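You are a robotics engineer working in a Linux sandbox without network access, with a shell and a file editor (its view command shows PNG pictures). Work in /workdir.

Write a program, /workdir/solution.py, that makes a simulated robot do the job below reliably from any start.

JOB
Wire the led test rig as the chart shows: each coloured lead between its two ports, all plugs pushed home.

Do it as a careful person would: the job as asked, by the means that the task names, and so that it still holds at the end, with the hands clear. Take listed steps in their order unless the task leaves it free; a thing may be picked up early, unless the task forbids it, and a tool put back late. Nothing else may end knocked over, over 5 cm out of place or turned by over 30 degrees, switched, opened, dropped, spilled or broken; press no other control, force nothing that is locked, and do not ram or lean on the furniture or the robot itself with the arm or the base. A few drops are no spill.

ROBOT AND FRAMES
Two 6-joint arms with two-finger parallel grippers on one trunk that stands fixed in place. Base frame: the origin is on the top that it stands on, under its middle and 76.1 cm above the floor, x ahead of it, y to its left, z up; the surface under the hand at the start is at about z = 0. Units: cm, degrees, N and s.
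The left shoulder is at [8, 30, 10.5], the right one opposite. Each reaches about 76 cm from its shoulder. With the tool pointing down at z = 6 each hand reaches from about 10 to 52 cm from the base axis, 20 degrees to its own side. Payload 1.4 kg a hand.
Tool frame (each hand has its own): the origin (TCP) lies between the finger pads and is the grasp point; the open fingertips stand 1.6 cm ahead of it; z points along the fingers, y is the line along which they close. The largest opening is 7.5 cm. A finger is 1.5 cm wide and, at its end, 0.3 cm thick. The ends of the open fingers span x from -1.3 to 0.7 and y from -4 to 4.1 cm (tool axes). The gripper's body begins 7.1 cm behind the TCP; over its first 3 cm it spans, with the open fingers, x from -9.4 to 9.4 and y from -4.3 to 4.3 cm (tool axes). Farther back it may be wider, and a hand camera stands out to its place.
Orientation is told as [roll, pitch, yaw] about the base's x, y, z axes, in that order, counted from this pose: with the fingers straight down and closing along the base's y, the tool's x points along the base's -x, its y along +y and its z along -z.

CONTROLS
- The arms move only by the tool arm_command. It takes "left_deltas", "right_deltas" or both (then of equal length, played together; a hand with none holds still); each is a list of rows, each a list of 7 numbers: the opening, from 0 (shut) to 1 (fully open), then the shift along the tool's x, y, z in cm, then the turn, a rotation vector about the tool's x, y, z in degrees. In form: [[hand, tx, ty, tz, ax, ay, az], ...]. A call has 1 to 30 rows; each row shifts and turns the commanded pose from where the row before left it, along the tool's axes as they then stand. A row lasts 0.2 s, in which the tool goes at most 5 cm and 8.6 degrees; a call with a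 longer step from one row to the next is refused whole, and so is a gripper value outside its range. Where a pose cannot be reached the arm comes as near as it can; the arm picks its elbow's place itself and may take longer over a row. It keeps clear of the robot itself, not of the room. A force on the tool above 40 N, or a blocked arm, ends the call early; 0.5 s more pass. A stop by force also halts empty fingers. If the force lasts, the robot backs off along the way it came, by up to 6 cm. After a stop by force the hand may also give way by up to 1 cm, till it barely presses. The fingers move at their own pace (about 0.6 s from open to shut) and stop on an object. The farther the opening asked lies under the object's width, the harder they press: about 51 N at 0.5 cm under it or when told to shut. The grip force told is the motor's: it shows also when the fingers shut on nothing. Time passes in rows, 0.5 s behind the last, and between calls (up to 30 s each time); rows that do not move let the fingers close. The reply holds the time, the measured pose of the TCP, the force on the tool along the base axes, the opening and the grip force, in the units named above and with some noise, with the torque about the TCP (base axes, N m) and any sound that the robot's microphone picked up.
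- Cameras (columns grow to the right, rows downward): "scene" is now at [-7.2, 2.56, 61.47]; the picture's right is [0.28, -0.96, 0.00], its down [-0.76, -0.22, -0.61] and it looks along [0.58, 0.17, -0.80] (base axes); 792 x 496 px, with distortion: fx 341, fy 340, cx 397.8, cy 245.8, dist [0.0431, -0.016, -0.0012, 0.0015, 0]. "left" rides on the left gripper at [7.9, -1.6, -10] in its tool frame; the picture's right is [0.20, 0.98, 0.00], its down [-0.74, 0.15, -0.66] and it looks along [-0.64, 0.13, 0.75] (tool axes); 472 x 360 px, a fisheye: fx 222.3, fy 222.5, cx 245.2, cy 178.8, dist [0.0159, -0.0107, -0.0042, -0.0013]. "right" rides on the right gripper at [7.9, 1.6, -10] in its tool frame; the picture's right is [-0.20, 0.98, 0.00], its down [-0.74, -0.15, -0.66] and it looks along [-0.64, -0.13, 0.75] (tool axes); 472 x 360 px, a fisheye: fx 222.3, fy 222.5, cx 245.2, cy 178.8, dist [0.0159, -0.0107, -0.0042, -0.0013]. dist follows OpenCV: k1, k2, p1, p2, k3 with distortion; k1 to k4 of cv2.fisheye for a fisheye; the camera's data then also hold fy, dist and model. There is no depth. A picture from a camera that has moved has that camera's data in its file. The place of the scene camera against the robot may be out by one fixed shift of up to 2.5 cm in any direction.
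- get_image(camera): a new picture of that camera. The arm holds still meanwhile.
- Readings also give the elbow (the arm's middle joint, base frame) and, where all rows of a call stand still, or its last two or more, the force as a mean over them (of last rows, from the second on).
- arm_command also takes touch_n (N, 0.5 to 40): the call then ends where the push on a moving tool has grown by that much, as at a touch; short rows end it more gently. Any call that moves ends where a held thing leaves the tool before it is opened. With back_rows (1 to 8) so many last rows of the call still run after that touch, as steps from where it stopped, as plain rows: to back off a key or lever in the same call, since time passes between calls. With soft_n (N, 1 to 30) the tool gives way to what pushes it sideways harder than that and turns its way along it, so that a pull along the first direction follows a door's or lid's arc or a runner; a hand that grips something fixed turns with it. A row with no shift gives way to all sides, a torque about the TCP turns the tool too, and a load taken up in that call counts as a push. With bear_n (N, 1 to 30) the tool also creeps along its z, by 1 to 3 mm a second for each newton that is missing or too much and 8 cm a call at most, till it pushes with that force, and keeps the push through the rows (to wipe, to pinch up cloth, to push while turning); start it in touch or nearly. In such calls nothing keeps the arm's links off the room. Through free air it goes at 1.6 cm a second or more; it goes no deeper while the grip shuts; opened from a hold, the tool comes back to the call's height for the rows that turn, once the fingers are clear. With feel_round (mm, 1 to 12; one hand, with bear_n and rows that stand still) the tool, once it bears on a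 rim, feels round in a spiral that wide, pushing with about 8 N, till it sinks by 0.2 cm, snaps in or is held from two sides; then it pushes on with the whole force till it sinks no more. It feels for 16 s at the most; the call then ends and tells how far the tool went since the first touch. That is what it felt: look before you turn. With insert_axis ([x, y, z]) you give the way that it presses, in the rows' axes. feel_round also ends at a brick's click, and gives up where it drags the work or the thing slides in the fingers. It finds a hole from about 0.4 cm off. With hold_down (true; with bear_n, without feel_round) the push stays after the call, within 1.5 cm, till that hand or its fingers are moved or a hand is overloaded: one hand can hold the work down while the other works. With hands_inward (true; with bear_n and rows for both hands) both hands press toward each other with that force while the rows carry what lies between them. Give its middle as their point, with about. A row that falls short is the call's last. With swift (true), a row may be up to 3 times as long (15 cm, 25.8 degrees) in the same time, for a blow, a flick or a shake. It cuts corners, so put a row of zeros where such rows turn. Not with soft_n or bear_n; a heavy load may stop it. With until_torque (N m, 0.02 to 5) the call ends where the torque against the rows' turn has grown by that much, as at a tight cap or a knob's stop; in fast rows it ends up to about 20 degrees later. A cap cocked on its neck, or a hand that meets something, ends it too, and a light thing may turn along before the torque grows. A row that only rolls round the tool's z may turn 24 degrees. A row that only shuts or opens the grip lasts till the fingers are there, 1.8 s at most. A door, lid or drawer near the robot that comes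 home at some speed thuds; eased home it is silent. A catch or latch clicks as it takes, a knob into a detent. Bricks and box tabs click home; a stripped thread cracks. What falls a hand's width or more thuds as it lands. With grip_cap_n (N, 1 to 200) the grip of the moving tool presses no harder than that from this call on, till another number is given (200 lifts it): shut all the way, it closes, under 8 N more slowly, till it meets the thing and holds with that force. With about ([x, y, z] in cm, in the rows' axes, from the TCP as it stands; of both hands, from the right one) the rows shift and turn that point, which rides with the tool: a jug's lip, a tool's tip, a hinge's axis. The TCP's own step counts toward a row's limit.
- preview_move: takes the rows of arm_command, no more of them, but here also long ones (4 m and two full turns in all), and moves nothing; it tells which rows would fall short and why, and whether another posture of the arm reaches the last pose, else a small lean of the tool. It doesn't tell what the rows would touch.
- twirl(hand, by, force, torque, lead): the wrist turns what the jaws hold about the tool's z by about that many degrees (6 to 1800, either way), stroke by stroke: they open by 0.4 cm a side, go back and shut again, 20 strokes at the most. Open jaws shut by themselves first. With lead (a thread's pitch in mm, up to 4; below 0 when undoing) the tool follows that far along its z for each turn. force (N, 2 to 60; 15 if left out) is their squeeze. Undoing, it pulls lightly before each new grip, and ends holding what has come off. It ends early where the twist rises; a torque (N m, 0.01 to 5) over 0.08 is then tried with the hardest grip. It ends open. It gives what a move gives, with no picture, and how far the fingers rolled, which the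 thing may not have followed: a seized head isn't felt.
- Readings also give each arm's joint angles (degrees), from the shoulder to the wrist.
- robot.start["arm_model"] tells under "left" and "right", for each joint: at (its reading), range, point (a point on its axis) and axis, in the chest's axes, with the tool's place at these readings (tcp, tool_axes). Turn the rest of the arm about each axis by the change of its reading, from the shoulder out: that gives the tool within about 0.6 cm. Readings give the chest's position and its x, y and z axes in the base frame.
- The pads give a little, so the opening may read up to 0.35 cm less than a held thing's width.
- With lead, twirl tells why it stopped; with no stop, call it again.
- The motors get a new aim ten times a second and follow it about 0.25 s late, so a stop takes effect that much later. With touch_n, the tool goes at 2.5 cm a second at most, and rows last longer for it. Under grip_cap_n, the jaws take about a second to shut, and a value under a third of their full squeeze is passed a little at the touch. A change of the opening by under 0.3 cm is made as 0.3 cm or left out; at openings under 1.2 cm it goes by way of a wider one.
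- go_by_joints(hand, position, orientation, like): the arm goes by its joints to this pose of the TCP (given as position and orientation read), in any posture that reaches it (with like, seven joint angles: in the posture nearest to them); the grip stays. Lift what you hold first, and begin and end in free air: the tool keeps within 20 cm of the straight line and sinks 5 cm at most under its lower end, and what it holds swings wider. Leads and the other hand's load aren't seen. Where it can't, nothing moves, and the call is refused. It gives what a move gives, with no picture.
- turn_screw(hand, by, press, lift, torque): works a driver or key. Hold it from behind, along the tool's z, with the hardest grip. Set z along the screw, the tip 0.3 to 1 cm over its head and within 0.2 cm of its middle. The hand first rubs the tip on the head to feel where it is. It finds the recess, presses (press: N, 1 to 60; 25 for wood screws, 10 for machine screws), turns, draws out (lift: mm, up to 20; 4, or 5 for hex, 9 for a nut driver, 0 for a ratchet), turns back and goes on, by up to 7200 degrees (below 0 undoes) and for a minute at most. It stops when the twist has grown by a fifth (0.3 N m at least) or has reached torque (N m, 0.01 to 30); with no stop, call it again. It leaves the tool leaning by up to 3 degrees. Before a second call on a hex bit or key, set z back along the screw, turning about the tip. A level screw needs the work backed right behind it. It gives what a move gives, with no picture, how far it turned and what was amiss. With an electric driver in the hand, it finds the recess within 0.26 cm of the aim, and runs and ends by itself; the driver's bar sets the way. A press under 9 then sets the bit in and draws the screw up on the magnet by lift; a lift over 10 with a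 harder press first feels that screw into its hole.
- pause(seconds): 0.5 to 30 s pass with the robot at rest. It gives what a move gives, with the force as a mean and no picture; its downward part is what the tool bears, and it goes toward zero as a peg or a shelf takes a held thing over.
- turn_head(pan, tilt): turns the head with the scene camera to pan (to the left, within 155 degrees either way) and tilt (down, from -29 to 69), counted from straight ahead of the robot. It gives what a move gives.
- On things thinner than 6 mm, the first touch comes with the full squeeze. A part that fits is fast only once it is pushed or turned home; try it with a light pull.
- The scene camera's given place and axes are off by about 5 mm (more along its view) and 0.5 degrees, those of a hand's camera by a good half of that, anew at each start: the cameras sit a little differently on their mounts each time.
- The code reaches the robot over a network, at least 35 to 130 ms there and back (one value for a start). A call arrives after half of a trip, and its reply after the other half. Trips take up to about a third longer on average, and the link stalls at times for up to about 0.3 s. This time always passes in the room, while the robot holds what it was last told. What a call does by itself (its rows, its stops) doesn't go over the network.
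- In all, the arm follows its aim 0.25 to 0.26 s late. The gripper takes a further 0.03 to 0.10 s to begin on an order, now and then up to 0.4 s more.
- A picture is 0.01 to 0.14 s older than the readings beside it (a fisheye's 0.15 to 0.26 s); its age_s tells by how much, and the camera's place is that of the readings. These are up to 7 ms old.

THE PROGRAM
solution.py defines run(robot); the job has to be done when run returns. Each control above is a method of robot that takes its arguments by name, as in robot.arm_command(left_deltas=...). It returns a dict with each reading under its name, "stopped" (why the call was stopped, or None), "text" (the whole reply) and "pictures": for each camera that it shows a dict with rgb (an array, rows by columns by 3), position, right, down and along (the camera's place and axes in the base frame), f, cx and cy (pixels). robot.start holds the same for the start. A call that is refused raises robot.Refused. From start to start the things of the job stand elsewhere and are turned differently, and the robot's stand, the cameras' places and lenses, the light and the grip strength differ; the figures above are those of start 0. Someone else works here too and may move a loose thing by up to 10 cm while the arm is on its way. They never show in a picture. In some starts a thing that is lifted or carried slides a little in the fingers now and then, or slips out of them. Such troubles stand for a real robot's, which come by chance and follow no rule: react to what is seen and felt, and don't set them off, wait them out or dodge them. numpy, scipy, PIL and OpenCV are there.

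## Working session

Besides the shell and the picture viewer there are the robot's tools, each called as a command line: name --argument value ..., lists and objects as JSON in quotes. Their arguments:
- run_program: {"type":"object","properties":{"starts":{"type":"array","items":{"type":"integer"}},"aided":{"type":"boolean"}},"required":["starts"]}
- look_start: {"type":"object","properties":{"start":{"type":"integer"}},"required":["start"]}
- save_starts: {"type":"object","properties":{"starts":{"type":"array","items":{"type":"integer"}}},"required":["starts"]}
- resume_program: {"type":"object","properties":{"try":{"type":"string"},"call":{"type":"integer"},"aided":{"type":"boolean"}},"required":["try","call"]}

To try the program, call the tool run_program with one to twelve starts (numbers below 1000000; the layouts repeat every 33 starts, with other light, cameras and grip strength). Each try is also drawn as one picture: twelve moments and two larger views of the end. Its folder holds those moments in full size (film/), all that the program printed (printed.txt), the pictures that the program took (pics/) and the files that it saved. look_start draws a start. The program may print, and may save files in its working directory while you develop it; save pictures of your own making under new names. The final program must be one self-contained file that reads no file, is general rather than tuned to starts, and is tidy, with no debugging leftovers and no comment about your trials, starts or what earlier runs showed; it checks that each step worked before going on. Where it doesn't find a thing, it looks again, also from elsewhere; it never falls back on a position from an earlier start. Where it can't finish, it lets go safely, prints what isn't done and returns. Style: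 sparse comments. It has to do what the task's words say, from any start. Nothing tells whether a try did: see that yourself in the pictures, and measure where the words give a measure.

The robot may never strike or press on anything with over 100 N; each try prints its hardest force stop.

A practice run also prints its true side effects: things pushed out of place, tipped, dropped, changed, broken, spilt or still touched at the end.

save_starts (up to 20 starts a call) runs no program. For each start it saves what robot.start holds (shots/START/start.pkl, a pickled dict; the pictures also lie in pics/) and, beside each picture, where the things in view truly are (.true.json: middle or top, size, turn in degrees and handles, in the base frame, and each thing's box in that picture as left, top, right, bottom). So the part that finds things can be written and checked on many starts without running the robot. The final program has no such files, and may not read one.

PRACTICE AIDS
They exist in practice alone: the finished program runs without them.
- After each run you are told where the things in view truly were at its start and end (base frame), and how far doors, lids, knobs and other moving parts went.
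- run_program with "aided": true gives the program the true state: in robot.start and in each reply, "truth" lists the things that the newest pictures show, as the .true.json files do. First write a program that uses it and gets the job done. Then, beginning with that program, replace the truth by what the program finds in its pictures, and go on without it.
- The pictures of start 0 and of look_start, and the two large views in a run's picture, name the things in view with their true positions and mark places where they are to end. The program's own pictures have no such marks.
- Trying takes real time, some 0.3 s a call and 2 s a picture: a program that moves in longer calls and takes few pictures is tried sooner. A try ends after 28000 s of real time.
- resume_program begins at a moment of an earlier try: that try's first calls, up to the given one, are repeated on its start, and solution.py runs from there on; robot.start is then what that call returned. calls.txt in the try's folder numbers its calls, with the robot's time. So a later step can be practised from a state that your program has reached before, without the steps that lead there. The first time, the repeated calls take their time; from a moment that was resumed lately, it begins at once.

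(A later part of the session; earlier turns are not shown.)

```bash
cd /workdir && cat src/30_face* src/40_plug* src/45_fingers* src/50_hand*
```

```text
def slide(eye, points):
    """How points of the face shift in y and z, per cm and degree that the camera is nudged."""
    ray = points - eye
    v = np.stack([np.broadcast_to(e, ray.shape) for e in np.eye(3)] + [np.radians(np.cross(e, ray)) for e in np.eye(3)], -1)
    return v[..., 1:, :] - (ray[..., 1:] / ray[..., :1])[..., None] * v[..., :1, :]


def search_ports(camera, spread):
    """A rough pose of a hand camera, from the row of red and black rings alone."""
    cell, rng = 0.2, np.random.default_rng(0)
    y, z = np.meshgrid(np.arange(-45, 45, cell), np.arange(-6, 14, cell))
    for scale in (1, 0.3):
        maps = ring_maps(camera.sample(np.dstack([0 * y, y, z])))
        seen = np.flatnonzero(np.abs(PORT_Y - camera.T[1, 3]) < -1.1 * camera.T[0, 3])
        shift = slide(camera.T[:3, 3], PORTS)
        steps = rng.normal(size=(150000, 6)) * scale
        for jitter in (0.2, 0.1, 0.05, 0.02):
            score = -0.02 * np.sum(steps ** 2, 1)
            for i in seen:
                u, v = np.rint((PORTS[i, 1:] - steps * spread @ shift[i].T - [y[0, 0], z[0, 0]]) / cell).astype(int).T
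                score += maps[int(PORT_RED[i])][v.clip(0, y.shape[0] - 1), u.clip(0, y.shape[1] - 1)]
            best = steps[np.argsort(-score)[:200]]
            steps = np.vstack([best, np.repeat(best, 100, 0) + rng.normal(size=(20000, 6)) * jitter * scale])
        camera = camera.at(nudged(camera.T, best[0] * spread))
    return camera


def match(patch, window):
    """The patch's offset from the window's middle in rows and columns, and the share of the contrast that it explains."""
    fit = spread = 0
    for want, have in zip(cv2.split(patch), cv2.split(window - window.mean((0, 1)))):
        want, flat = want - want.mean(), np.ones_like(want)
        fit = fit + cv2.matchTemplate(have, want, cv2.TM_CCORR) ** 2 / (np.sum(want * want) + 1)
        spread = spread + cv2.matchTemplate(have * have, flat, cv2.TM_CCORR) - cv2.matchTemplate(have, flat, cv2.TM_CCORR) ** 2 / flat.size
    share = fit / (spread + 4 * patch.size)
    peak = np.unravel_index(share.argmax(), share.shape)
    offset = np.zeros(2)
    for axis, (line, i) in enumerate(zip((share[:, peak[1]], share[peak[0]]), peak)):
        if 0 < i < len(line) - 1:
            offset[axis] = i - len(line) // 2 + (line[i - 1] - line[i + 1]) / (2 * (line[i - 1] - 2 * line[i] + line[i + 1]) - 1e-9)
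        elif len(line) > 1:
            return offset, 0.0
    return offset, share[peak]


class Face:
    """The front of the boxes as a flat picture, against which a hand camera finds its own pose.

    A mark is a patch of it: y, z, half its width and height, and whether it tells y and z."""

    CELL = 0.1
    Y, Z = np.arange(39, -39, -CELL), np.arange(12.5, -3.5, -CELL)

    def __init__(self):
        y, z = np.meshgrid(self.Y, self.Z)
        self.points = np.dstack([0 * y, y, z])
        ring = RING - np.hypot(np.abs(y[..., None] - PORT_Y).min(-1), z - PORT_Z)
        box = np.max([np.minimum(left - y, y - right) for left, right in BOX_SIDES], 0)
        shape = sum(np.clip(d / self.CELL + 0.5, 0, 1) for d in (ring, box))
        self.picture = blur(np.float32(np.dstack([100 * shape] * 3)), 0.8)
        self.rings = [(y, PORT_Z, 1.1, 1.1, 1, 1) for y in PORT_Y]
        self.marks = [(y, z, 0.4, 0.8, 1, 0) for y in BOX_SIDES.ravel() for z in (1.4, 3.1, 4.8, 6.5, 8.2)]

    def learn(self, cameras):
        """Takes each stretch of the face, with its lettering, from the picture that sees it most squarely."""
        shares = np.array([np.exp(-np.abs(self.Y - c.T[1, 3]) / 0.7) for c in cameras])
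        self.picture = blur(np.float32(sum(c.sample(self.points) * s[:, None] for c, s in zip(cameras, shares / shares.sum(0)))), 0.7)
        self.marks = [(y, PORT_Z + 2.1, 1.6, 1.0, 1, 1) for y in PORT_Y] + [(y, 0.1, 1.2, 0.4, 0, 1) for y in PORT_Y]
        self.marks += [(y + d, PORT_Z + 4.5, 1.2, 0.8, 1, 1) for y in BOX_SIDES.mean(1) for d in (-2, 0, 2)]

    def offsets(self, camera, reach, hidden):
        """Each mark that is seen: its place, how far off it shows in y and z, and how sure that is."""
        seen, eye, found = blur(camera.sample(self.points), 0.7), camera.T[:3, 3], []
        for y, z, wide, high, tells_y, tells_z in [m for i, m in enumerate(self.rings) if i not in hidden] + self.marks:
            ray = np.array([0, y, z]) - eye
            blurred = np.linalg.norm(ray) / unit(ray)[0] / camera.f[0]
            if unit(ray)[0] > 0.45:
                u, v, w, h, a, b = np.rint(np.array([self.Y[0] - y, self.Z[0] - z, wide, high, reach * tells_y, reach * tells_z]) / self.CELL).astype(int)
                offset, share = match(self.picture[v - h:v + h + 1, u - w:u + w + 1], seen[v - h - b:v + h + b + 1, u - w - a:u + w + a + 1])
                if share > 0.6:
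                    doubt = (blurred * (0.15 + 1.0 * (1 - share)) + 0.005) * (1 if tells_y and tells_z else 3)
                    found.append([0, y, z, *(-offset[::-1] * self.CELL), tells_y / doubt, tells_z / doubt])
        return np.split(np.reshape(found, (-1, 7)), [3, 5], 1)

    def align(self, camera, prior, spread, hidden=(), reaches=(1.5, 0.5, 0.3)):
        """The camera where its picture fits the face, the covariance of its pose, and how many marks agree."""
        for reach in reaches:
            points, offsets, sureness = self.offsets(camera, reach, hidden)
            A, step = slide(camera.T[:3, 3], points), np.zeros(6)
            for slack in reach * 0.6 ** np.arange(12):
                misses = offsets + A @ step
                weights = sureness ** 2 / (1 + (slack * sureness) ** 2)
                weights /= (1 + np.sum(weights * misses ** 2, 1, keepdims=True) / 9) ** 2
                H = np.einsum("nia,ni,nib->ab", A, weights, A) + np.diag(spread ** -2.0)
                step = np.linalg.solve(H, gap(camera.T, prior) / spread ** 2 - np.einsum("nia,ni->a", A, weights * offsets))
            camera = camera.at(nudged(camera.T, step))
        self.debug = points, misses, sureness
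        return camera, np.linalg.inv(H), int(np.sum((np.abs(misses * sureness).max(1) < 3) & (sureness.min(1) > 0)))


def plug_axis(plugs):
    """A plug, or a piece of its cable, is told as x, y, z of its middle, its heading and its rise."""
    heading, rise = np.radians(plugs[..., 3]), np.radians(plugs[..., 4])
    return np.stack([np.cos(heading) * np.cos(rise), np.sin(heading) * np.cos(rise), np.sin(rise)], -1)


def plug_frame(plug):
    return frame(plug[:3], turn([0, 0, plug[3]]) @ turn([0, -plug[4], 0]))


def along_plug(plugs, distances):
    return plugs[:, None, :3] + np.array(distances)[:, None] * plug_axis(plugs)[:, None]


def flat(plug):
    return np.array([plug[0], plug[1], BODY, plug[3], 0])


def seated(port):
    return np.array([-FRONT, PORT_Y[port], PORT_Z, 0, 0])


def outline(eye, plugs):
    """Points round the outline of each plug's body as seen from the eye, and the outward directions there."""
    centre, axis = plugs[:, None, :3], plug_axis(plugs)[:, None]
    toward = eye - centre
    toward = toward - np.sum(toward * axis, -1, keepdims=True) * axis
    distance = np.linalg.norm(toward, axis=-1, keepdims=True)
    edge = np.arccos(np.minimum(BODY / distance, 0.95))
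    front, rear, side = np.linspace(-0.75, 0.75, 6), np.array([-0.8, -0.6, -0.4, 0.4, 0.6, 0.8]), np.repeat([-1, 1], 5)
    angle = np.concatenate([edge * side[:, None], edge * front[:, None], np.pi + (np.pi - edge) * rear[:, None]], 1)
    along = np.r_[np.tile(np.linspace(BACK + 0.2, FRONT - 0.2, 5), 2), FRONT + 0 * front, BACK + 0 * rear][:, None]
    radial = np.cos(angle) * toward / distance + np.sin(angle) * np.cross(axis, toward / distance)
    points = centre + along * axis + BODY * radial
    tangent = np.where((np.arange(len(along)) < len(side))[:, None], axis, np.cross(axis, radial))
    outward = unit(np.cross(tangent, points - eye))
    return points, outward * np.sign(np.sum(outward * (points - centre), -1, keepdims=True))


def climb(score, starts, spread, rounds=7):
    """The best place near the starts, by ever finer random steps."""
    rng = np.random.default_rng(0)
    best = np.atleast_2d(starts)
    for n in range(rounds):
        tried = np.vstack([best, best[rng.integers(len(best), size=500)] + rng.normal(size=(500, len(spread))) * spread * 0.62 ** n])
        scores = score(tried, n)
        best = tried[np.argsort(-scores)[:12]]
    return best.mean(0), scores.max()


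class View:
    """A placed picture with, for each pixel, how much it looks like each lead and like the bare table."""

    def __init__(self, camera):
        self.camera, self.eye = camera, camera.T[:3, 3]
        x, y = np.meshgrid(np.arange(-25, -1, 0.5), np.arange(-36, 36, 0.5))
        table = camera.sample(np.dstack([x, y, 0 * x])).reshape(-1, 3)
        white = np.median(table[table.min(1) >= 0.7 * np.percentile(table.min(1), 99)], 0) + 1
        hue, saturation, value = cv2.split(cv2.cvtColor(blur(camera.rgb, 0.6) / white, cv2.COLOR_RGB2HSV))
        vivid = saturation * value / (value + 0.05)
        self.bare = np.clip((0.4 - saturation) / 0.15, 0, 1) * np.clip((value - 0.35) / 0.2, 0, 1)
        self.like = {colour: np.clip(vivid / 0.6, 0, 1.2) * np.exp(-(((hue - middle + 180) % 360 - 180) / width) ** 4)
                     for colour, (middle, width) in HUES.items()}
        self.like["black"] = np.clip(np.log(0.8 / (value + 0.02)) / 1.5, 0, 1.3) * np.clip((0.6 - vivid) / 0.25, 0, 1)

    def shows(self, colour, points):
        return self.camera.sample(points, self.like[colour])

    def contrast(self, colour, plugs, reach):
        """How clearly the colour falls off across each point of the plugs' outlines."""
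        points, outward = outline(self.eye, plugs)
        step = outward * np.linalg.norm(points - self.eye, axis=-1, keepdims=True) * reach / self.camera.f[0]
        return self.shows(colour, points - step) - self.shows(colour, points + step)

    def ridge(self, colour, pieces):
        """How clearly a cable shows at each of these pieces."""
        points = along_plug(pieces, [-STEP / 3, STEP / 3]) * [1, 1, 0] + [0, 0, 0.25]
        across = 0.7 * np.cross(plug_axis(pieces), [0, 0, 1])[:, None]
        middle, left, right = (self.shows(colour, points + side * across).mean(1) for side in (0, 1, -1))
        return middle - (left + right) / 2

    def fit_plug(self, colour, guess, doubt):
        """The plug on the table near the guess whose outline fits best, and how well; doubt is along and across it."""
        def plugs(steps):
            moved = guess + np.c_[steps[:, :3] @ turn([0, 0, guess[3]]).T, steps[:, 3:]]
            moved[:, 2] = BODY + FRONT * np.abs(plug_axis(moved)[:, 2])
            return moved

        def score(steps, n):
            far = np.sum((steps / (doubt + 1e-9)) ** 2, 1)
            return self.contrast(colour, plugs(steps), max(3.0 * 0.7 ** n, 1.0)).mean(1) - 0.01 * far
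        step, clear = climb(score, np.zeros(5), doubt)
        return plugs(step[None])[0], clear

    def fit_cable(self, colour, guess):
        """The piece of cable beside the guess that shows best, and how clearly."""
        aside = np.linspace(-1, 1, 21)
        pieces = guess + np.outer(aside, np.r_[plug_frame(guess)[:3, 1], 0, 0])
        clear = self.ridge(colour, pieces) - 0.1 * aside ** 2
        return pieces[clear.argmax()], clear.max()

    def follow(self, colour, plug, steps):
        """The likeliest ways of a cable from this plug backward, a piece for each STEP, and their scores up to each piece."""
        paths = (flat(plug) - np.outer([0, STEP, 2 * STEP], np.r_[plug_axis(flat(plug)), 0, 0]))[None]
        scores, bends = np.zeros((1, 3)), np.linspace(-30, 30, 9)
        for _ in range(steps):
            parent, bend = np.repeat(np.arange(len(paths)), len(bends)), np.tile(bends, len(paths))
            pieces = paths[parent, -1] + np.outer(bend, [0, 0, 0, 1, 0])
            pieces[:, :3] -= STEP * unit(plug_axis(pieces) + plug_axis(paths[parent, -1]))
            total = scores[parent, -1] + np.clip(self.ridge(colour, pieces), 0, 0.4) * (pieces[:, 0] < -1) - 0.07 - (bend / 50) ** 2
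            order = np.argsort(-total)
            cells = np.rint(pieces[order] / [0.2, 0.2, 1, 10, 1])
            keep = order[np.sort(np.unique(cells, axis=0, return_index=True)[1])[:150]]
            paths = np.concatenate([paths[parent[keep]], pieces[keep, None]], 1)
            scores = np.c_[scores[parent[keep]], total[keep]]
        return paths, scores

    def trace(self, colour, plug):
        """The lead from this plug backward, as far as it shows."""
        paths, scores = self.follow(colour, plug, 16)
        best, last = np.unravel_index(scores.argmax(), scores.shape)
        return paths[best, :max(last + 1, 3)]

    def find_plugs(self, colour):
        """What may be a plug of this colour on the table, the clearest first: a thick body with a cable at one end only."""
        around = np.array([[2.2 * np.cos(a), 2.2 * np.sin(a), -BODY] for a in np.radians(np.arange(0, 360, 15))])

        def score(plugs, n):
            edges = np.minimum(self.contrast(colour, plugs, max(2.0 * 0.8 ** n, 1.2)), 0.5)
            return (edges.mean(1) + 0.5 * np.min([part.mean(1) for part in np.split(edges, [5, 10, 16], 1)], 0)
                    + 0.3 * np.minimum(self.shows(colour, along_plug(plugs, [-0.8, 0, 0.8])), 0.8).mean(1))

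        x, y = np.meshgrid(np.arange(-31, -0.5, 0.2), np.arange(-52, 52, 0.2))
        solid = cv2.morphologyEx(self.shows(colour, np.dstack([x, y, 0 * x + BODY])), cv2.MORPH_OPEN, np.ones((4, 4)))
        solid = blur(cv2.morphologyEx(solid, cv2.MORPH_TOPHAT, np.ones((15, 15))), 2)
        peaks = np.argwhere((solid == cv2.dilate(solid, np.ones((7, 7)))) & (solid > 0.2))
        found = []
        for i, j in sorted(peaks, key=lambda p: -solid[tuple(p)])[:30]:
            starts = np.array([[x[i, j], y[i, j], BODY, heading, 0] for heading in range(-90, 90, 15)])
            plug, clear = climb(score, starts, np.array([0.5, 0.5, 0, 10, 0]), 5)
            ways = np.array([plug, np.r_[along_plug(plug[None], [FRONT + BACK])[0, 0], plug[3] % 360 - 180, 0]])
            cable = (np.array([self.follow(colour, way, 9)[1].max() / 9 for way in ways]) + 0.05 * plug_axis(ways)[:, 0]
                     + 0.3 * np.minimum(self.shows(colour, along_plug(ways, [-1.9, -2.4, -2.9])), 0.6).mean(1))
            plug = ways[cable.argmax()]
            clear += 0.6 * np.ptp(cable) - max(0.5 - self.camera.sample(plug[:3] + around, self.bare).mean(), 0)
            if along_plug(plug[None], [BACK, TIP])[..., 0].max() < 0.8:
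                found.append((plug, clear))
        found.sort(key=lambda f: -f[1])
        spines = along_plug(np.reshape([plug for plug, _ in found], (-1, 5)), np.arange(-3, 3.1, 0.5))
        return [f for i, f in enumerate(found) if np.all(np.linalg.norm(spines[:i] - f[0][:3], axis=-1) > 0.9)]

    def things(self, colours, own=None):
        """An image of the leads of these colours; own is a colour and a traced part of its lead that is left out."""
        image = np.zeros_like(self.bare)
        for colour in colours:
            part = cv2.morphologyEx(self.like[colour], cv2.MORPH_TOPHAT, np.ones((15, 15)))
            if own and own[0] == colour:
                scale = self.camera.f[0] / np.linalg.norm(own[1][0, :3] - self.eye)
                for line, width in ((along_plug(own[1][:1], [BACK, FRONT])[0], 2.1), (own[1][:, :3] - [0, 0, 0.4], 1.3)):
                    cv2.polylines(part, [np.int32(self.camera.pixels(line) * 8)], False, 0, int(width * scale), shift=3)
            image = np.maximum(image, part)
        return image


OUTER_EDGE = np.array([(0.77, 5.7, -4.27), (0.81, 4.41, -1.21), (0.59, 4.08, 1.73)])
INNER_EDGE = np.array([(-2.55, 3.75, -1.27), (-0.77, 3.75, 1.06), (0.03, 3.75, 1.73)])
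OPENING = 2.2
HAND_LINES = np.array([[(-0.8, 1.5, 1.1), (-5.4, 1.8, -5)], [(-0.8, 0, 1.1), (-5.4, 0, -5)], [(0.6, 1.5, 1.7), (0.8, 1.9, -1.2)],
                       [(0.8, 1.9, -1.2), (0.8, 4.3, -7.1)], [(-9.4, 4.3, -7.1), (9.4, 4.3, -7.1)]])
HAND_POINTS = np.vstack([np.linspace(a, b, 15) * [1, side, 1] for a, b in HAND_LINES for side in (1, -1)])


def clearance(tool, filled):
    """How much room the gripper leaves to the boxes and to the plugs in them, on its way down to this pose."""
    x, y, z = apply(tool, HAND_POINTS).T
    room = np.max([-x, z - BOX_HEIGHT, np.abs(y) - BOX_SIDES.max()], 0)
    for port in filled:
        room = np.minimum(room, np.maximum(np.hypot(np.minimum(x + 3.1, 0), y - PORT_Y[port]), z - PORT_Z) - BODY)
    return room.min()


def finger_fit(cameras, shifts, reach):
    """How well the edges of the open fingers show, with the cameras shifted so in the tool's frame."""
    total = 0
    for edge, out in ((OUTER_EDGE, 1), (INNER_EDGE, -1)):
        line = np.vstack([np.linspace(a, b, 6) for a, b in zip(edge, edge[1:])])
        for side in (1, -1):
            points, step = line * [1, side, 1] - shifts[:, None], np.array([0, out * side * reach, 0])
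            for camera in cameras:
                light = blur(camera.rgb.mean(2), 0.6)
                inner, outer = camera.sample(points - step, light), camera.sample(points + step, light)
                total = total + (outer - inner).mean(1) / light.std()
    return total / len(cameras) / 4


def true_mount(cameras):
    """Where a hand camera sits in the tool's frame, from pictures of its open fingers."""
    shift, clear = climb(lambda shifts, n: finger_fit(cameras, shifts, max(0.3 * 0.7 ** n, 0.06)), np.zeros(3), np.full(3, 0.3), 9)
    return frame(shift) @ cameras[0].T, clear


class Hand:
    """An arm with its camera. Its poses are true ones in the rig frame: level at the working tilt, x ahead.

    The readings are off by what each joint is off; that is learned from every look at the boxes."""

    LEVEL = inv(tool_frame([0, 0, 0], TILT))
    DOUBT = np.r_[0.7, 0.7, 0.7, 3, 3, 3, 1.5, 1.5, 0.3, 0.4, 0.3, 0.3, 0.3]
    NOISE = np.r_[0.2, 0.12, 0.12, 0.3, 0.5, 0.5]

    def __init__(self, arm, rig, face, filled):
        self.arm, self.rig, self.face, self.filled = arm, rig, face, filled
        self.mount = inv(self.LEVEL) @ arm.mount
        self.normal, self.sum = np.diag(self.DOUBT ** -2.0), np.zeros(len(self.DOUBT))
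        self.last = (arm.q, np.zeros(6))
        self.marks = 0

    def causes(self, q):
        """How joint offsets, the rig's true place and the camera's seat show in the tool's pose."""
        T, J = self.arm.forward(q)
        A = np.c_[J, np.zeros((6, 7))]
        A[:3, 6:9], A[5, 9], A[:3, 10:] = np.eye(3), 1, T[:3, :3]
        A[:3, 9] = np.radians(np.cross([0, 0, 1], T[:3, 3] - self.rig[:3, 3]))
        return A

    def error(self, q):
        recent = self.last[1] * np.exp(-np.sum((q - self.last[0]) ** 2) / 25 ** 2)
        return self.causes(q) @ np.linalg.solve(self.normal, self.sum) + recent

    @property
    def pose(self):
        return inv(self.rig) @ nudged(self.arm.pose, self.error(self.arm.q)) @ self.LEVEL

    def reading(self, pose):
        """The tool's pose as it will be read when the hand is at this one."""
        T = self.rig @ pose @ inv(self.LEVEL)
        return nudged(T, -self.error(self.arm.solve(T, self.arm.zero)))

    def go(self, *poses, **how):
        self.arm.move(*map(self.reading, poses), **how)

    def reaches(self, *poses):
        return min(self.arm.margin(self.reading(pose)) for pose in poses)

    def hides(self, eye, point):
        """Whether the gripper, its camera or the shoulder stands on the line from the eye to the point."""
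        parts = np.vstack([apply(self.pose @ inv(self.LEVEL), [[0, 0, -2], [0, 0, -9], [5, 0, -9], [9, 0, -10]]),
                           apply(inv(self.rig), self.arm.points[1] * [1, 1, 0.6])]) - eye
        sizes = np.array([3, 6, 4, 4, 12])
        return np.any((np.linalg.norm(np.cross(parts, unit(point - eye)), axis=1) < sizes) & (np.linalg.norm(parts, axis=1) > 2 * sizes))

    def snap(self):
        side = self.arm.side
        return Camera(self.arm.robot.get_image(camera=side)["pictures"][side]).at(self.pose @ self.mount)

    def seat(self, cameras):
        """Finds how the camera sits on the hand, from pictures of the open fingers."""
        self.mount = inv(self.LEVEL) @ true_mount([c.at(self.arm.mount) for c in cameras])[0]

    def correct(self, camera, q):
        """Learns from a picture whose true pose is known, taken at these joint angles."""
        A = self.causes(q)
        error = gap(self.arm.forward(q)[0], self.rig @ camera.T @ inv(self.mount) @ inv(self.LEVEL))
        weighed = A.T / self.NOISE ** 2 * (1 if np.abs(q - self.last[0]).max() > 3 or not self.sum.any() else 0.1)
        self.normal, self.sum = self.normal + weighed @ A, self.sum + weighed @ error
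        self.last = (q, error - A @ np.linalg.solve(self.normal, self.sum))

    def look(self, *hidden):
        """A new picture, placed by the boxes if enough marks on them agree."""
        guess, spread = self.snap(), np.array([0.7, 0.7, 0.7, 1.5, 1.5, 1.5])
        best = (0, guess)
        for y, z in ((0, 0), (1.5, 0), (-1.5, 0), (0, 1.5), (0, -1.5)):
            camera, _, marks = self.face.align(guess.at(frame([0, y, z]) @ guess.T), guess.T, spread, {*self.filled, *hidden})
            step = np.abs(gap(guess.T @ inv(self.mount), camera.T @ inv(self.mount)))
            if marks > max(best[0], 4) and step[:3].max() < 2.2 and step[3:].max() < 6:
                best = (marks, camera)
            if best[0] >= 8:
                break
        self.marks, camera = best
        if self.marks:
            self.correct(camera, self.arm.q)
        return camera
```

```bash
cd /workdir && cat src/52_fitter* src/55_plan*
```

```text
GRIP = np.array([1.05, 0, -1.08])
PARKED = {side: tool_frame([27, sign * 36, 18], TILT) for side, sign in (("left", 1), ("right", -1))}


def over(plug, height=0.0, skew=0):
    """The hand's pose for taking a plug or a piece of cable, so much higher and turned against it."""
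    return frame(plug[:3] + [0, 0, height], turn([0, 0, plug[3] + skew])) @ frame(-GRIP)


def flip(skew):
    """Shutting fingers turn what they take into line with them, one way round or the other."""
    return 180 * (abs(skew) > 90)


def raised(pose, height):
    return frame([0, 0, height]) @ pose


class Fitter(Hand):
    """A hand that takes plugs up and sets them into ports; held is the plug's frame in the hand."""

    FREE = np.array([0.3, 0.06, 0.1, 2.0, 1.5, 1.5])
    TOUCHING = np.array([0.08, 0.06, 0.08, 2.0, 1.5, 1.5])
    HOME = 1.4
    SNAG = 14
    held = frame(GRIP)

    def park(self):
        self.arm.opening = 0
        self.arm.move(PARKED[self.arm.side])
        self.arm.sync()

    def leave(self):
        """Lets go, rises and parks."""
        if self.arm.opening < OPENING:
            self.arm.grip(OPENING)
        here = self.pose
        self.go(here @ frame([-0.5, 0, 2.5]), raised(here, max(13.5 - here[2, 3], 3)) @ frame([-1.5, 0, 0]), pace=2)
        self.park()

    def bear(self, point, force):
        """From now on this point of the hand presses with this force."""
        self.arm.load = self.arm.strain(apply(self.LEVEL, point), self.rig[:3, :3] @ force)

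    def descend(self, low):
        """Goes down between the cables that hang from the ports; shut fingers let none in between them."""
        x, y = apply(low, [0.7, 0, 0])[:2]
        beside = min([y - PORT_Y[port] for port in self.filled] + [np.inf], key=abs)
        aside = np.sign(beside) * 2.1 - beside
        way = [frame([0, aside, 3.8]) @ low, frame([0, aside, -0.3]) @ low] if abs(beside) < 2.1 and x > -11 else []
        self.go(*way, low, pace=2)

    def sight_plug(self, colour, plug, skew):
        """Brings the hand down over the plug and measures how it lies."""
        self.go(over(plug, 11, skew), over(plug, 6, skew))
        view = View(self.look())
        plug, clear = view.fit_plug(colour, plug, np.array([0.6, 0.6, 0, 6, 8]))
        note("pick", colour, 6, plug, clear, self.marks, skew, cam=view.camera, plug=plug)
        if clear > 0.12:
            self.descend(over(flat(plug), 2.2, skew))
            view = View(self.look())
            plug, clear = view.fit_plug(colour, plug, np.array([0.1, 0.3, 0, 3, 4]))
            note("pick", colour, 2, plug, clear, self.marks, skew, cam=view.camera, plug=plug)
        return flat(plug) if clear > 0.12 else None

    def sight_cable(self, colour, piece, skew):
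        self.go(over(piece, 11, skew), over(piece, 5, skew))
        view = View(self.look())
        piece, clear = view.fit_cable(colour, piece)
        note("cable", colour, piece, clear, self.marks, skew, cam=view.camera)
        if clear < 0.1:
            return None
        self.descend(over(piece, 2.2, skew))
        return piece

    def straddle(self, plug, skew, height):
        """Opens the fingers just above the thing and lowers them on both sides of it."""
        above = over(plug, 1.5, skew)
        self.go(above, pace=2)
        self.arm.settle(self.reading(above), np.zeros(3), np.array([0.3, 0.12, 0.2, 3, 3, 2]), 2)
        self.arm.grip(OPENING)
        self.go(over(plug, height, skew), pace=0.7)

    def note_hold(self, plug, skew=0):
        """The fingers have set the plug's side and heading; its place along them and its rise are as it lay."""
        camera = self.look()
        held = inv(self.pose) @ plug_frame(plug)
        rise = np.degrees(np.arcsin((held[:3, :3] @ turn([0, 0, skew]))[2, 0]))
        self.held = frame(held[:3, 3] * [1, 0, 1], turn([0, -rise, 0]) @ turn([0, 0, flip(skew)]))
        note("shut", np.r_[self.held[:3, 3], rise], self.arm.width, self.arm.stopped, self.arm.force, cam=camera, mount=self.mount)

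    def holds(self):
        return 1.0 < self.arm.width < 1.3

    def take_plug(self, plug, skew):
        """The cable often props a plug up: it is pressed flat in a light grip before it is held fast."""
        self.straddle(plug, skew, 0.3)
        self.arm.grip(0, squeeze=3)
        note("light", self.arm.width, self.arm.squeeze, self.pose[2, 3])
        self.bear(GRIP, [0, 0, -9])
        self.go(over(plug, -0.1, skew), pace=0.15)
        note("flat", self.arm.width, self.arm.force, self.pose[2, 3])
        self.arm.grip(0)
        self.note_hold(plug, skew)
        self.arm.ease()
        return self.holds()

    def take_cable(self, piece, skew):
        self.straddle(piece, skew, -0.3)
        self.arm.grip(0)
        note("pinch", self.arm.width)
        return self.arm.width < 0.6

    def carry(self, *poses):
        """Stops where the lead catches on something."""
        self.go(*poses, pace=2.5, touch_n=self.SNAG)
        note("carry", self.arm.stopped, self.arm.width, self.arm.force)
        return not self.arm.stopped

    def put(self, low):
        return self.carry(raised(low, max(self.pose[2, 3] - low[2, 3], 1.2)), low)

    def at_port(self, port, depth, y=0.0, z=0.0):
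        """The hand's pose with the pin's tip so deep in the port and so far off its middle."""
        return frame(PORTS[port] + [depth - TIP, y, z]) @ inv(self.held)

    @property
    def tip(self):
        return apply(self.held, [TIP, 0, 0])

    def miss(self, port):
        return apply(self.pose, self.tip) - PORTS[port]

    def say(self, tag, port, **more):
        P = self.pose @ self.held
        note(tag, PORT_COLOUR[port], port, self.miss(port), turn_of(P[:3, :3]), "true", true_plug(PORT_COLOUR[port], apply(self.rig, P[:3, 3])), "F", self.arm.force, self.marks, **more)

    def aim(self, port, start):
        self.look(port)
        self.go(self.at_port(port, *start), pace=1)
        for _ in range(2):
            self.say("aim", port, cam=self.look(port), mount=self.mount)
            if np.all(np.abs(self.miss(port) - start) < [0.4, 0.12, 0.2]):
                break
            self.arm.settle(self.reading(self.at_port(port, *start)), apply(self.LEVEL, self.tip), self.FREE, 2)

    def feel(self, port, aside, span):
        """Sets the pin lightly on the ring above the hole and strokes down; tells whether it caught in the hole."""
        arm = self.arm
        self.aim(port, (-0.8, aside, span))
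        self.go(self.at_port(port, 0.3, aside, span), pace=0.3)
        lag, caught = arm.lag.copy(), False
        self.bear(self.tip, [3, 0, 0])
        arm.play([arm.q + arm.lead(0)] * 2)
        self.say("touch", port, cam=self.look(port), mount=self.mount)
        touch = now = self.miss(port)
        for z in np.arange(span - 0.1, -span - 0.35, -0.2):
            arm.trim(self.reading(self.at_port(port, now[0], aside, z)), apply(self.LEVEL, self.tip), self.TOUCHING)
            now = self.miss(port)
            self.say("stroke%.2f" % z, port)
            caught = z < 0 and (now[0] > touch[0] + 0.2 or now[2] > z + 0.3)
            if caught:
                break
        arm.lag, arm.load = lag, np.zeros(6)
        note("felt", caught)
        return caught

    def push(self, port, least):
        """Pushes ever harder along the port's axis till the plug snaps home, unless it goes less far than least."""
        arm, sounds, start = self.arm, self.arm.robot.sounds, self.miss(port)
        snaps, rest = sounds.count("snap"), arm.aims([self.reading(self.at_port(port, self.HOME, *start[1:]))], 3)[-1]
        strain = arm.strain(apply(self.LEVEL, self.tip), self.rig[:3, 0])
        most = max(f for f in range(33) if np.linalg.norm(gap(arm.pose, arm.forward(rest + f * strain)[0])[:3]) < 17.5)
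        for force in (6, 12, 17, 22, 27, 32):
            arm.play([rest + min(force, most) * strain] * 2)
            self.say("push%d" % force, port)
            went, home = self.miss(port) - start, sounds.count("snap") > snaps
            note("lead", arm.stopped, most, home)
            inside = np.abs(went[1:]).max() < 1.2 and (force != 12 or went[0] > least)
            if home or not inside:
                break
        arm.ease()
        self.say("eased", port)
        return home, home or inside

    def insert(self, port):
        """Tells whether the plug is home, and whether it is in the port at all."""
        for aside, span in ((0, 0.35), (0, 0.55), (0.2, 0.75), (-0.2, 0.75)):
            if self.feel(port, aside, span) and self.holds():
                home, inside = self.push(port, 0.4)
                if inside:
                    return home, inside
            self.go(frame([-1.5, 0, 0]) @ self.pose, self.at_port(port, -1.8), pace=1)
            if not self.holds():
                break
        return False, False

    def press(self, port):
        """Takes hold of a plug that sits in its port and pushes it; tells whether it snapped home."""
        plug = seated(port) - [0.4, 0, 0, 0, 0]
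        self.go(over(plug, 8), over(plug, 3))
        self.look()
        self.straddle(plug, 0, -0.2)
        self.arm.grip(0)
        self.note_hold(plug)
        return self.holds() and self.push(port, -1)[0]


def course(first, second):
    """Where a lead between these plugs comes to lie, seen from above."""
    plugs = np.array([first, second])
    a, d = along_plug(plugs, [-2.3])[:, 0, :2]
    b, c = [a, d] - plug_axis(plugs)[:, :2] * np.sqrt(max(CABLE ** 2 - (a - d) @ (a - d), 1)) / 1.65
    t = np.linspace(0, 1, 30)[:, None]
    return np.vstack([first[:2], (1 - t) ** 3 * a + 3 * t * (1 - t) * ((1 - t) * b + t * c) + t ** 3 * d, second[:2]])


def cover(curve, plug):
    """How likely a cable along the curve is to be in the way of fingers that take the plug."""
    return np.exp(-cdist(curve, along_plug(plug[None], [-1.5, -0.5, 0.5])[0, :, :2], "sqeuclidean").min() / 4)


def landing(first, second, port):
    """Where the second plug of a lead is drawn to when the first is put into this port."""
    side = np.sign(second[1] - first[1])
    ahead, toward = -FRONT - first[0], side * (PORT_Y[port] - first[1])
    return np.array([min(second[0] + max(0.5 * ahead - 1.4, 0), -TIP), second[1] + side * (0.15 * ahead + 0.13 * toward),
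                     BODY, side * np.clip(8 + 0.9 * ahead - 3.9 * toward, -40, 100), 0])


def plan(loose, wired):
    """The colour, plug and port to begin with, in the order of the loose leads that buries the fewest plugs."""
    curves = {colour: course(*map(seated, ports)) for colour, ports in CHART.items()}
    ways = {colour: [] for colour in loose}
    for colour, ends in loose.items():
        for (first, second), (port, last) in itertools.product(itertools.permutations(ends), itertools.permutations(CHART[colour])):
            drawn = landing(first, second, port)
            crossed = (second[1] - first[1]) * (PORT_Y[last] - PORT_Y[port]) < 0
            own = cover(course(seated(port), drawn)[:12], drawn) + 0.3 * crossed + 0.3 * (drawn[3] / 60) ** 2
            others = {other: cover(curve, first) + cover(curve, drawn) + 0.2 * (cdist(curve, course(*ends)).min() < 1)
                      for other, curve in curves.items()}
            ways[colour].append((own, others, first, port))

    @functools.lru_cache(None)
    def best(done):
        return min(((own + sum(others[other] for other in done) + best(done | {colour})[0], (colour, first, port))
                    for colour in loose if colour not in done for own, others, first, port in ways[colour]),
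                   key=lambda way: way[0], default=(0, None))
    return best(frozenset(wired))[1]


class LooseEnd:
    """A plug on the table, its cable as far as that shows, and what lies round them."""

    FOOT = np.array(list(itertools.product(np.linspace(-1.2, 0.2, 5), np.linspace(-1.15, 1.15, 7), [-0.2])))
    ABOVE = np.array(list(itertools.product(np.linspace(-2.4, 0, 5), np.linspace(-1.1, 1.1, 5), [1.4, 2.6])))

    def __init__(self, view, colour, plug, filled):
        self.view, self.colour, self.plug = view, colour, plug
        self.path = view.trace(colour, plug)
        self.lying = view.things(CHART, (colour, self.path))
        self.hanging = view.things({PORT_COLOUR[port] for port in filled}, (colour, self.path))
        self.anchors = [along_plug(seated(port)[None], [BACK])[0, 0] for port in CHART[colour] if port in filled]

    def crowd(self, piece, skew=0):
        """How clearly something else shows where the fingers would come down."""
        T, sample = plug_frame(piece + [0, 0, 0, skew, 0]), self.view.camera.sample
        above = sample(apply(T, self.ABOVE), self.hanging).max() if piece[0] > -10 else 0
        return min(max(sample(apply(T, self.FOOT), self.lying).max(), above), 0.6)

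    def grasps(self):
        """Each way to take the plug or its cable: its cost, the length of lead ahead of it, the piece and the skew."""
        for i, piece in enumerate(self.path):
            faint = 0 if i == 0 else max(0.25 - self.view.ridge(self.colour, piece[None])[0], 0)
            for skew in (0, 20, -20, 180, 160, -160) if i == 0 else (0, 25, -25, 45, -45, 180, 145, -145) * (i > 2):
                askew = abs(abs(skew) - flip(skew)) / 150 + flip(skew) / 400
                yield 2 * self.crowd(piece, skew) + 3 * faint + 0.03 * i + askew, i * STEP, piece, skew

    def spots(self, piece, length):
        """Each place to draw the plug to by this piece of its lead: its cost, the plug there and the piece there."""
        chord = unit(self.plug[:3] - piece[:3]) if length else plug_axis(piece)
        for x, y, heading in itertools.product(range(-12, 5), range(-9, 10), (0, 45, -45, 85, -85) if length < 4 else piece[3:4]):
            move = np.array([x, y, 0.0])
            there, ahead = np.r_[piece[:3] + move, heading, 0], move @ chord
            aside = move - ahead * chord
            if length < 4:
                spot = np.r_[there[:3] + length * plug_axis(there), heading, 0]
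            else:
                spot = self.plug + np.r_[ahead * chord + aside * np.exp(-length / 10), 0, 0]
            slack = min([CABLE - length - np.linalg.norm(there[:3] - anchor) for anchor in self.anchors], default=CABLE)
            if -21 < spot[0] < -6 and np.linalg.norm(spot[:2] - self.plug[:2]) > 2.5 and slack > 2:
                crossing = self.view.camera.sample(np.linspace(piece[:3], there[:3], 20), self.hanging).max()
                effort = 0.02 * abs(ahead) + 0.02 * (1 + length / 4) * (np.linalg.norm(aside) + 2 * max(ahead, 0)) + abs(spot[3]) / 100
                yield 2 * self.crowd(spot) + min(crossing, 0.5) + effort, spot, there
```

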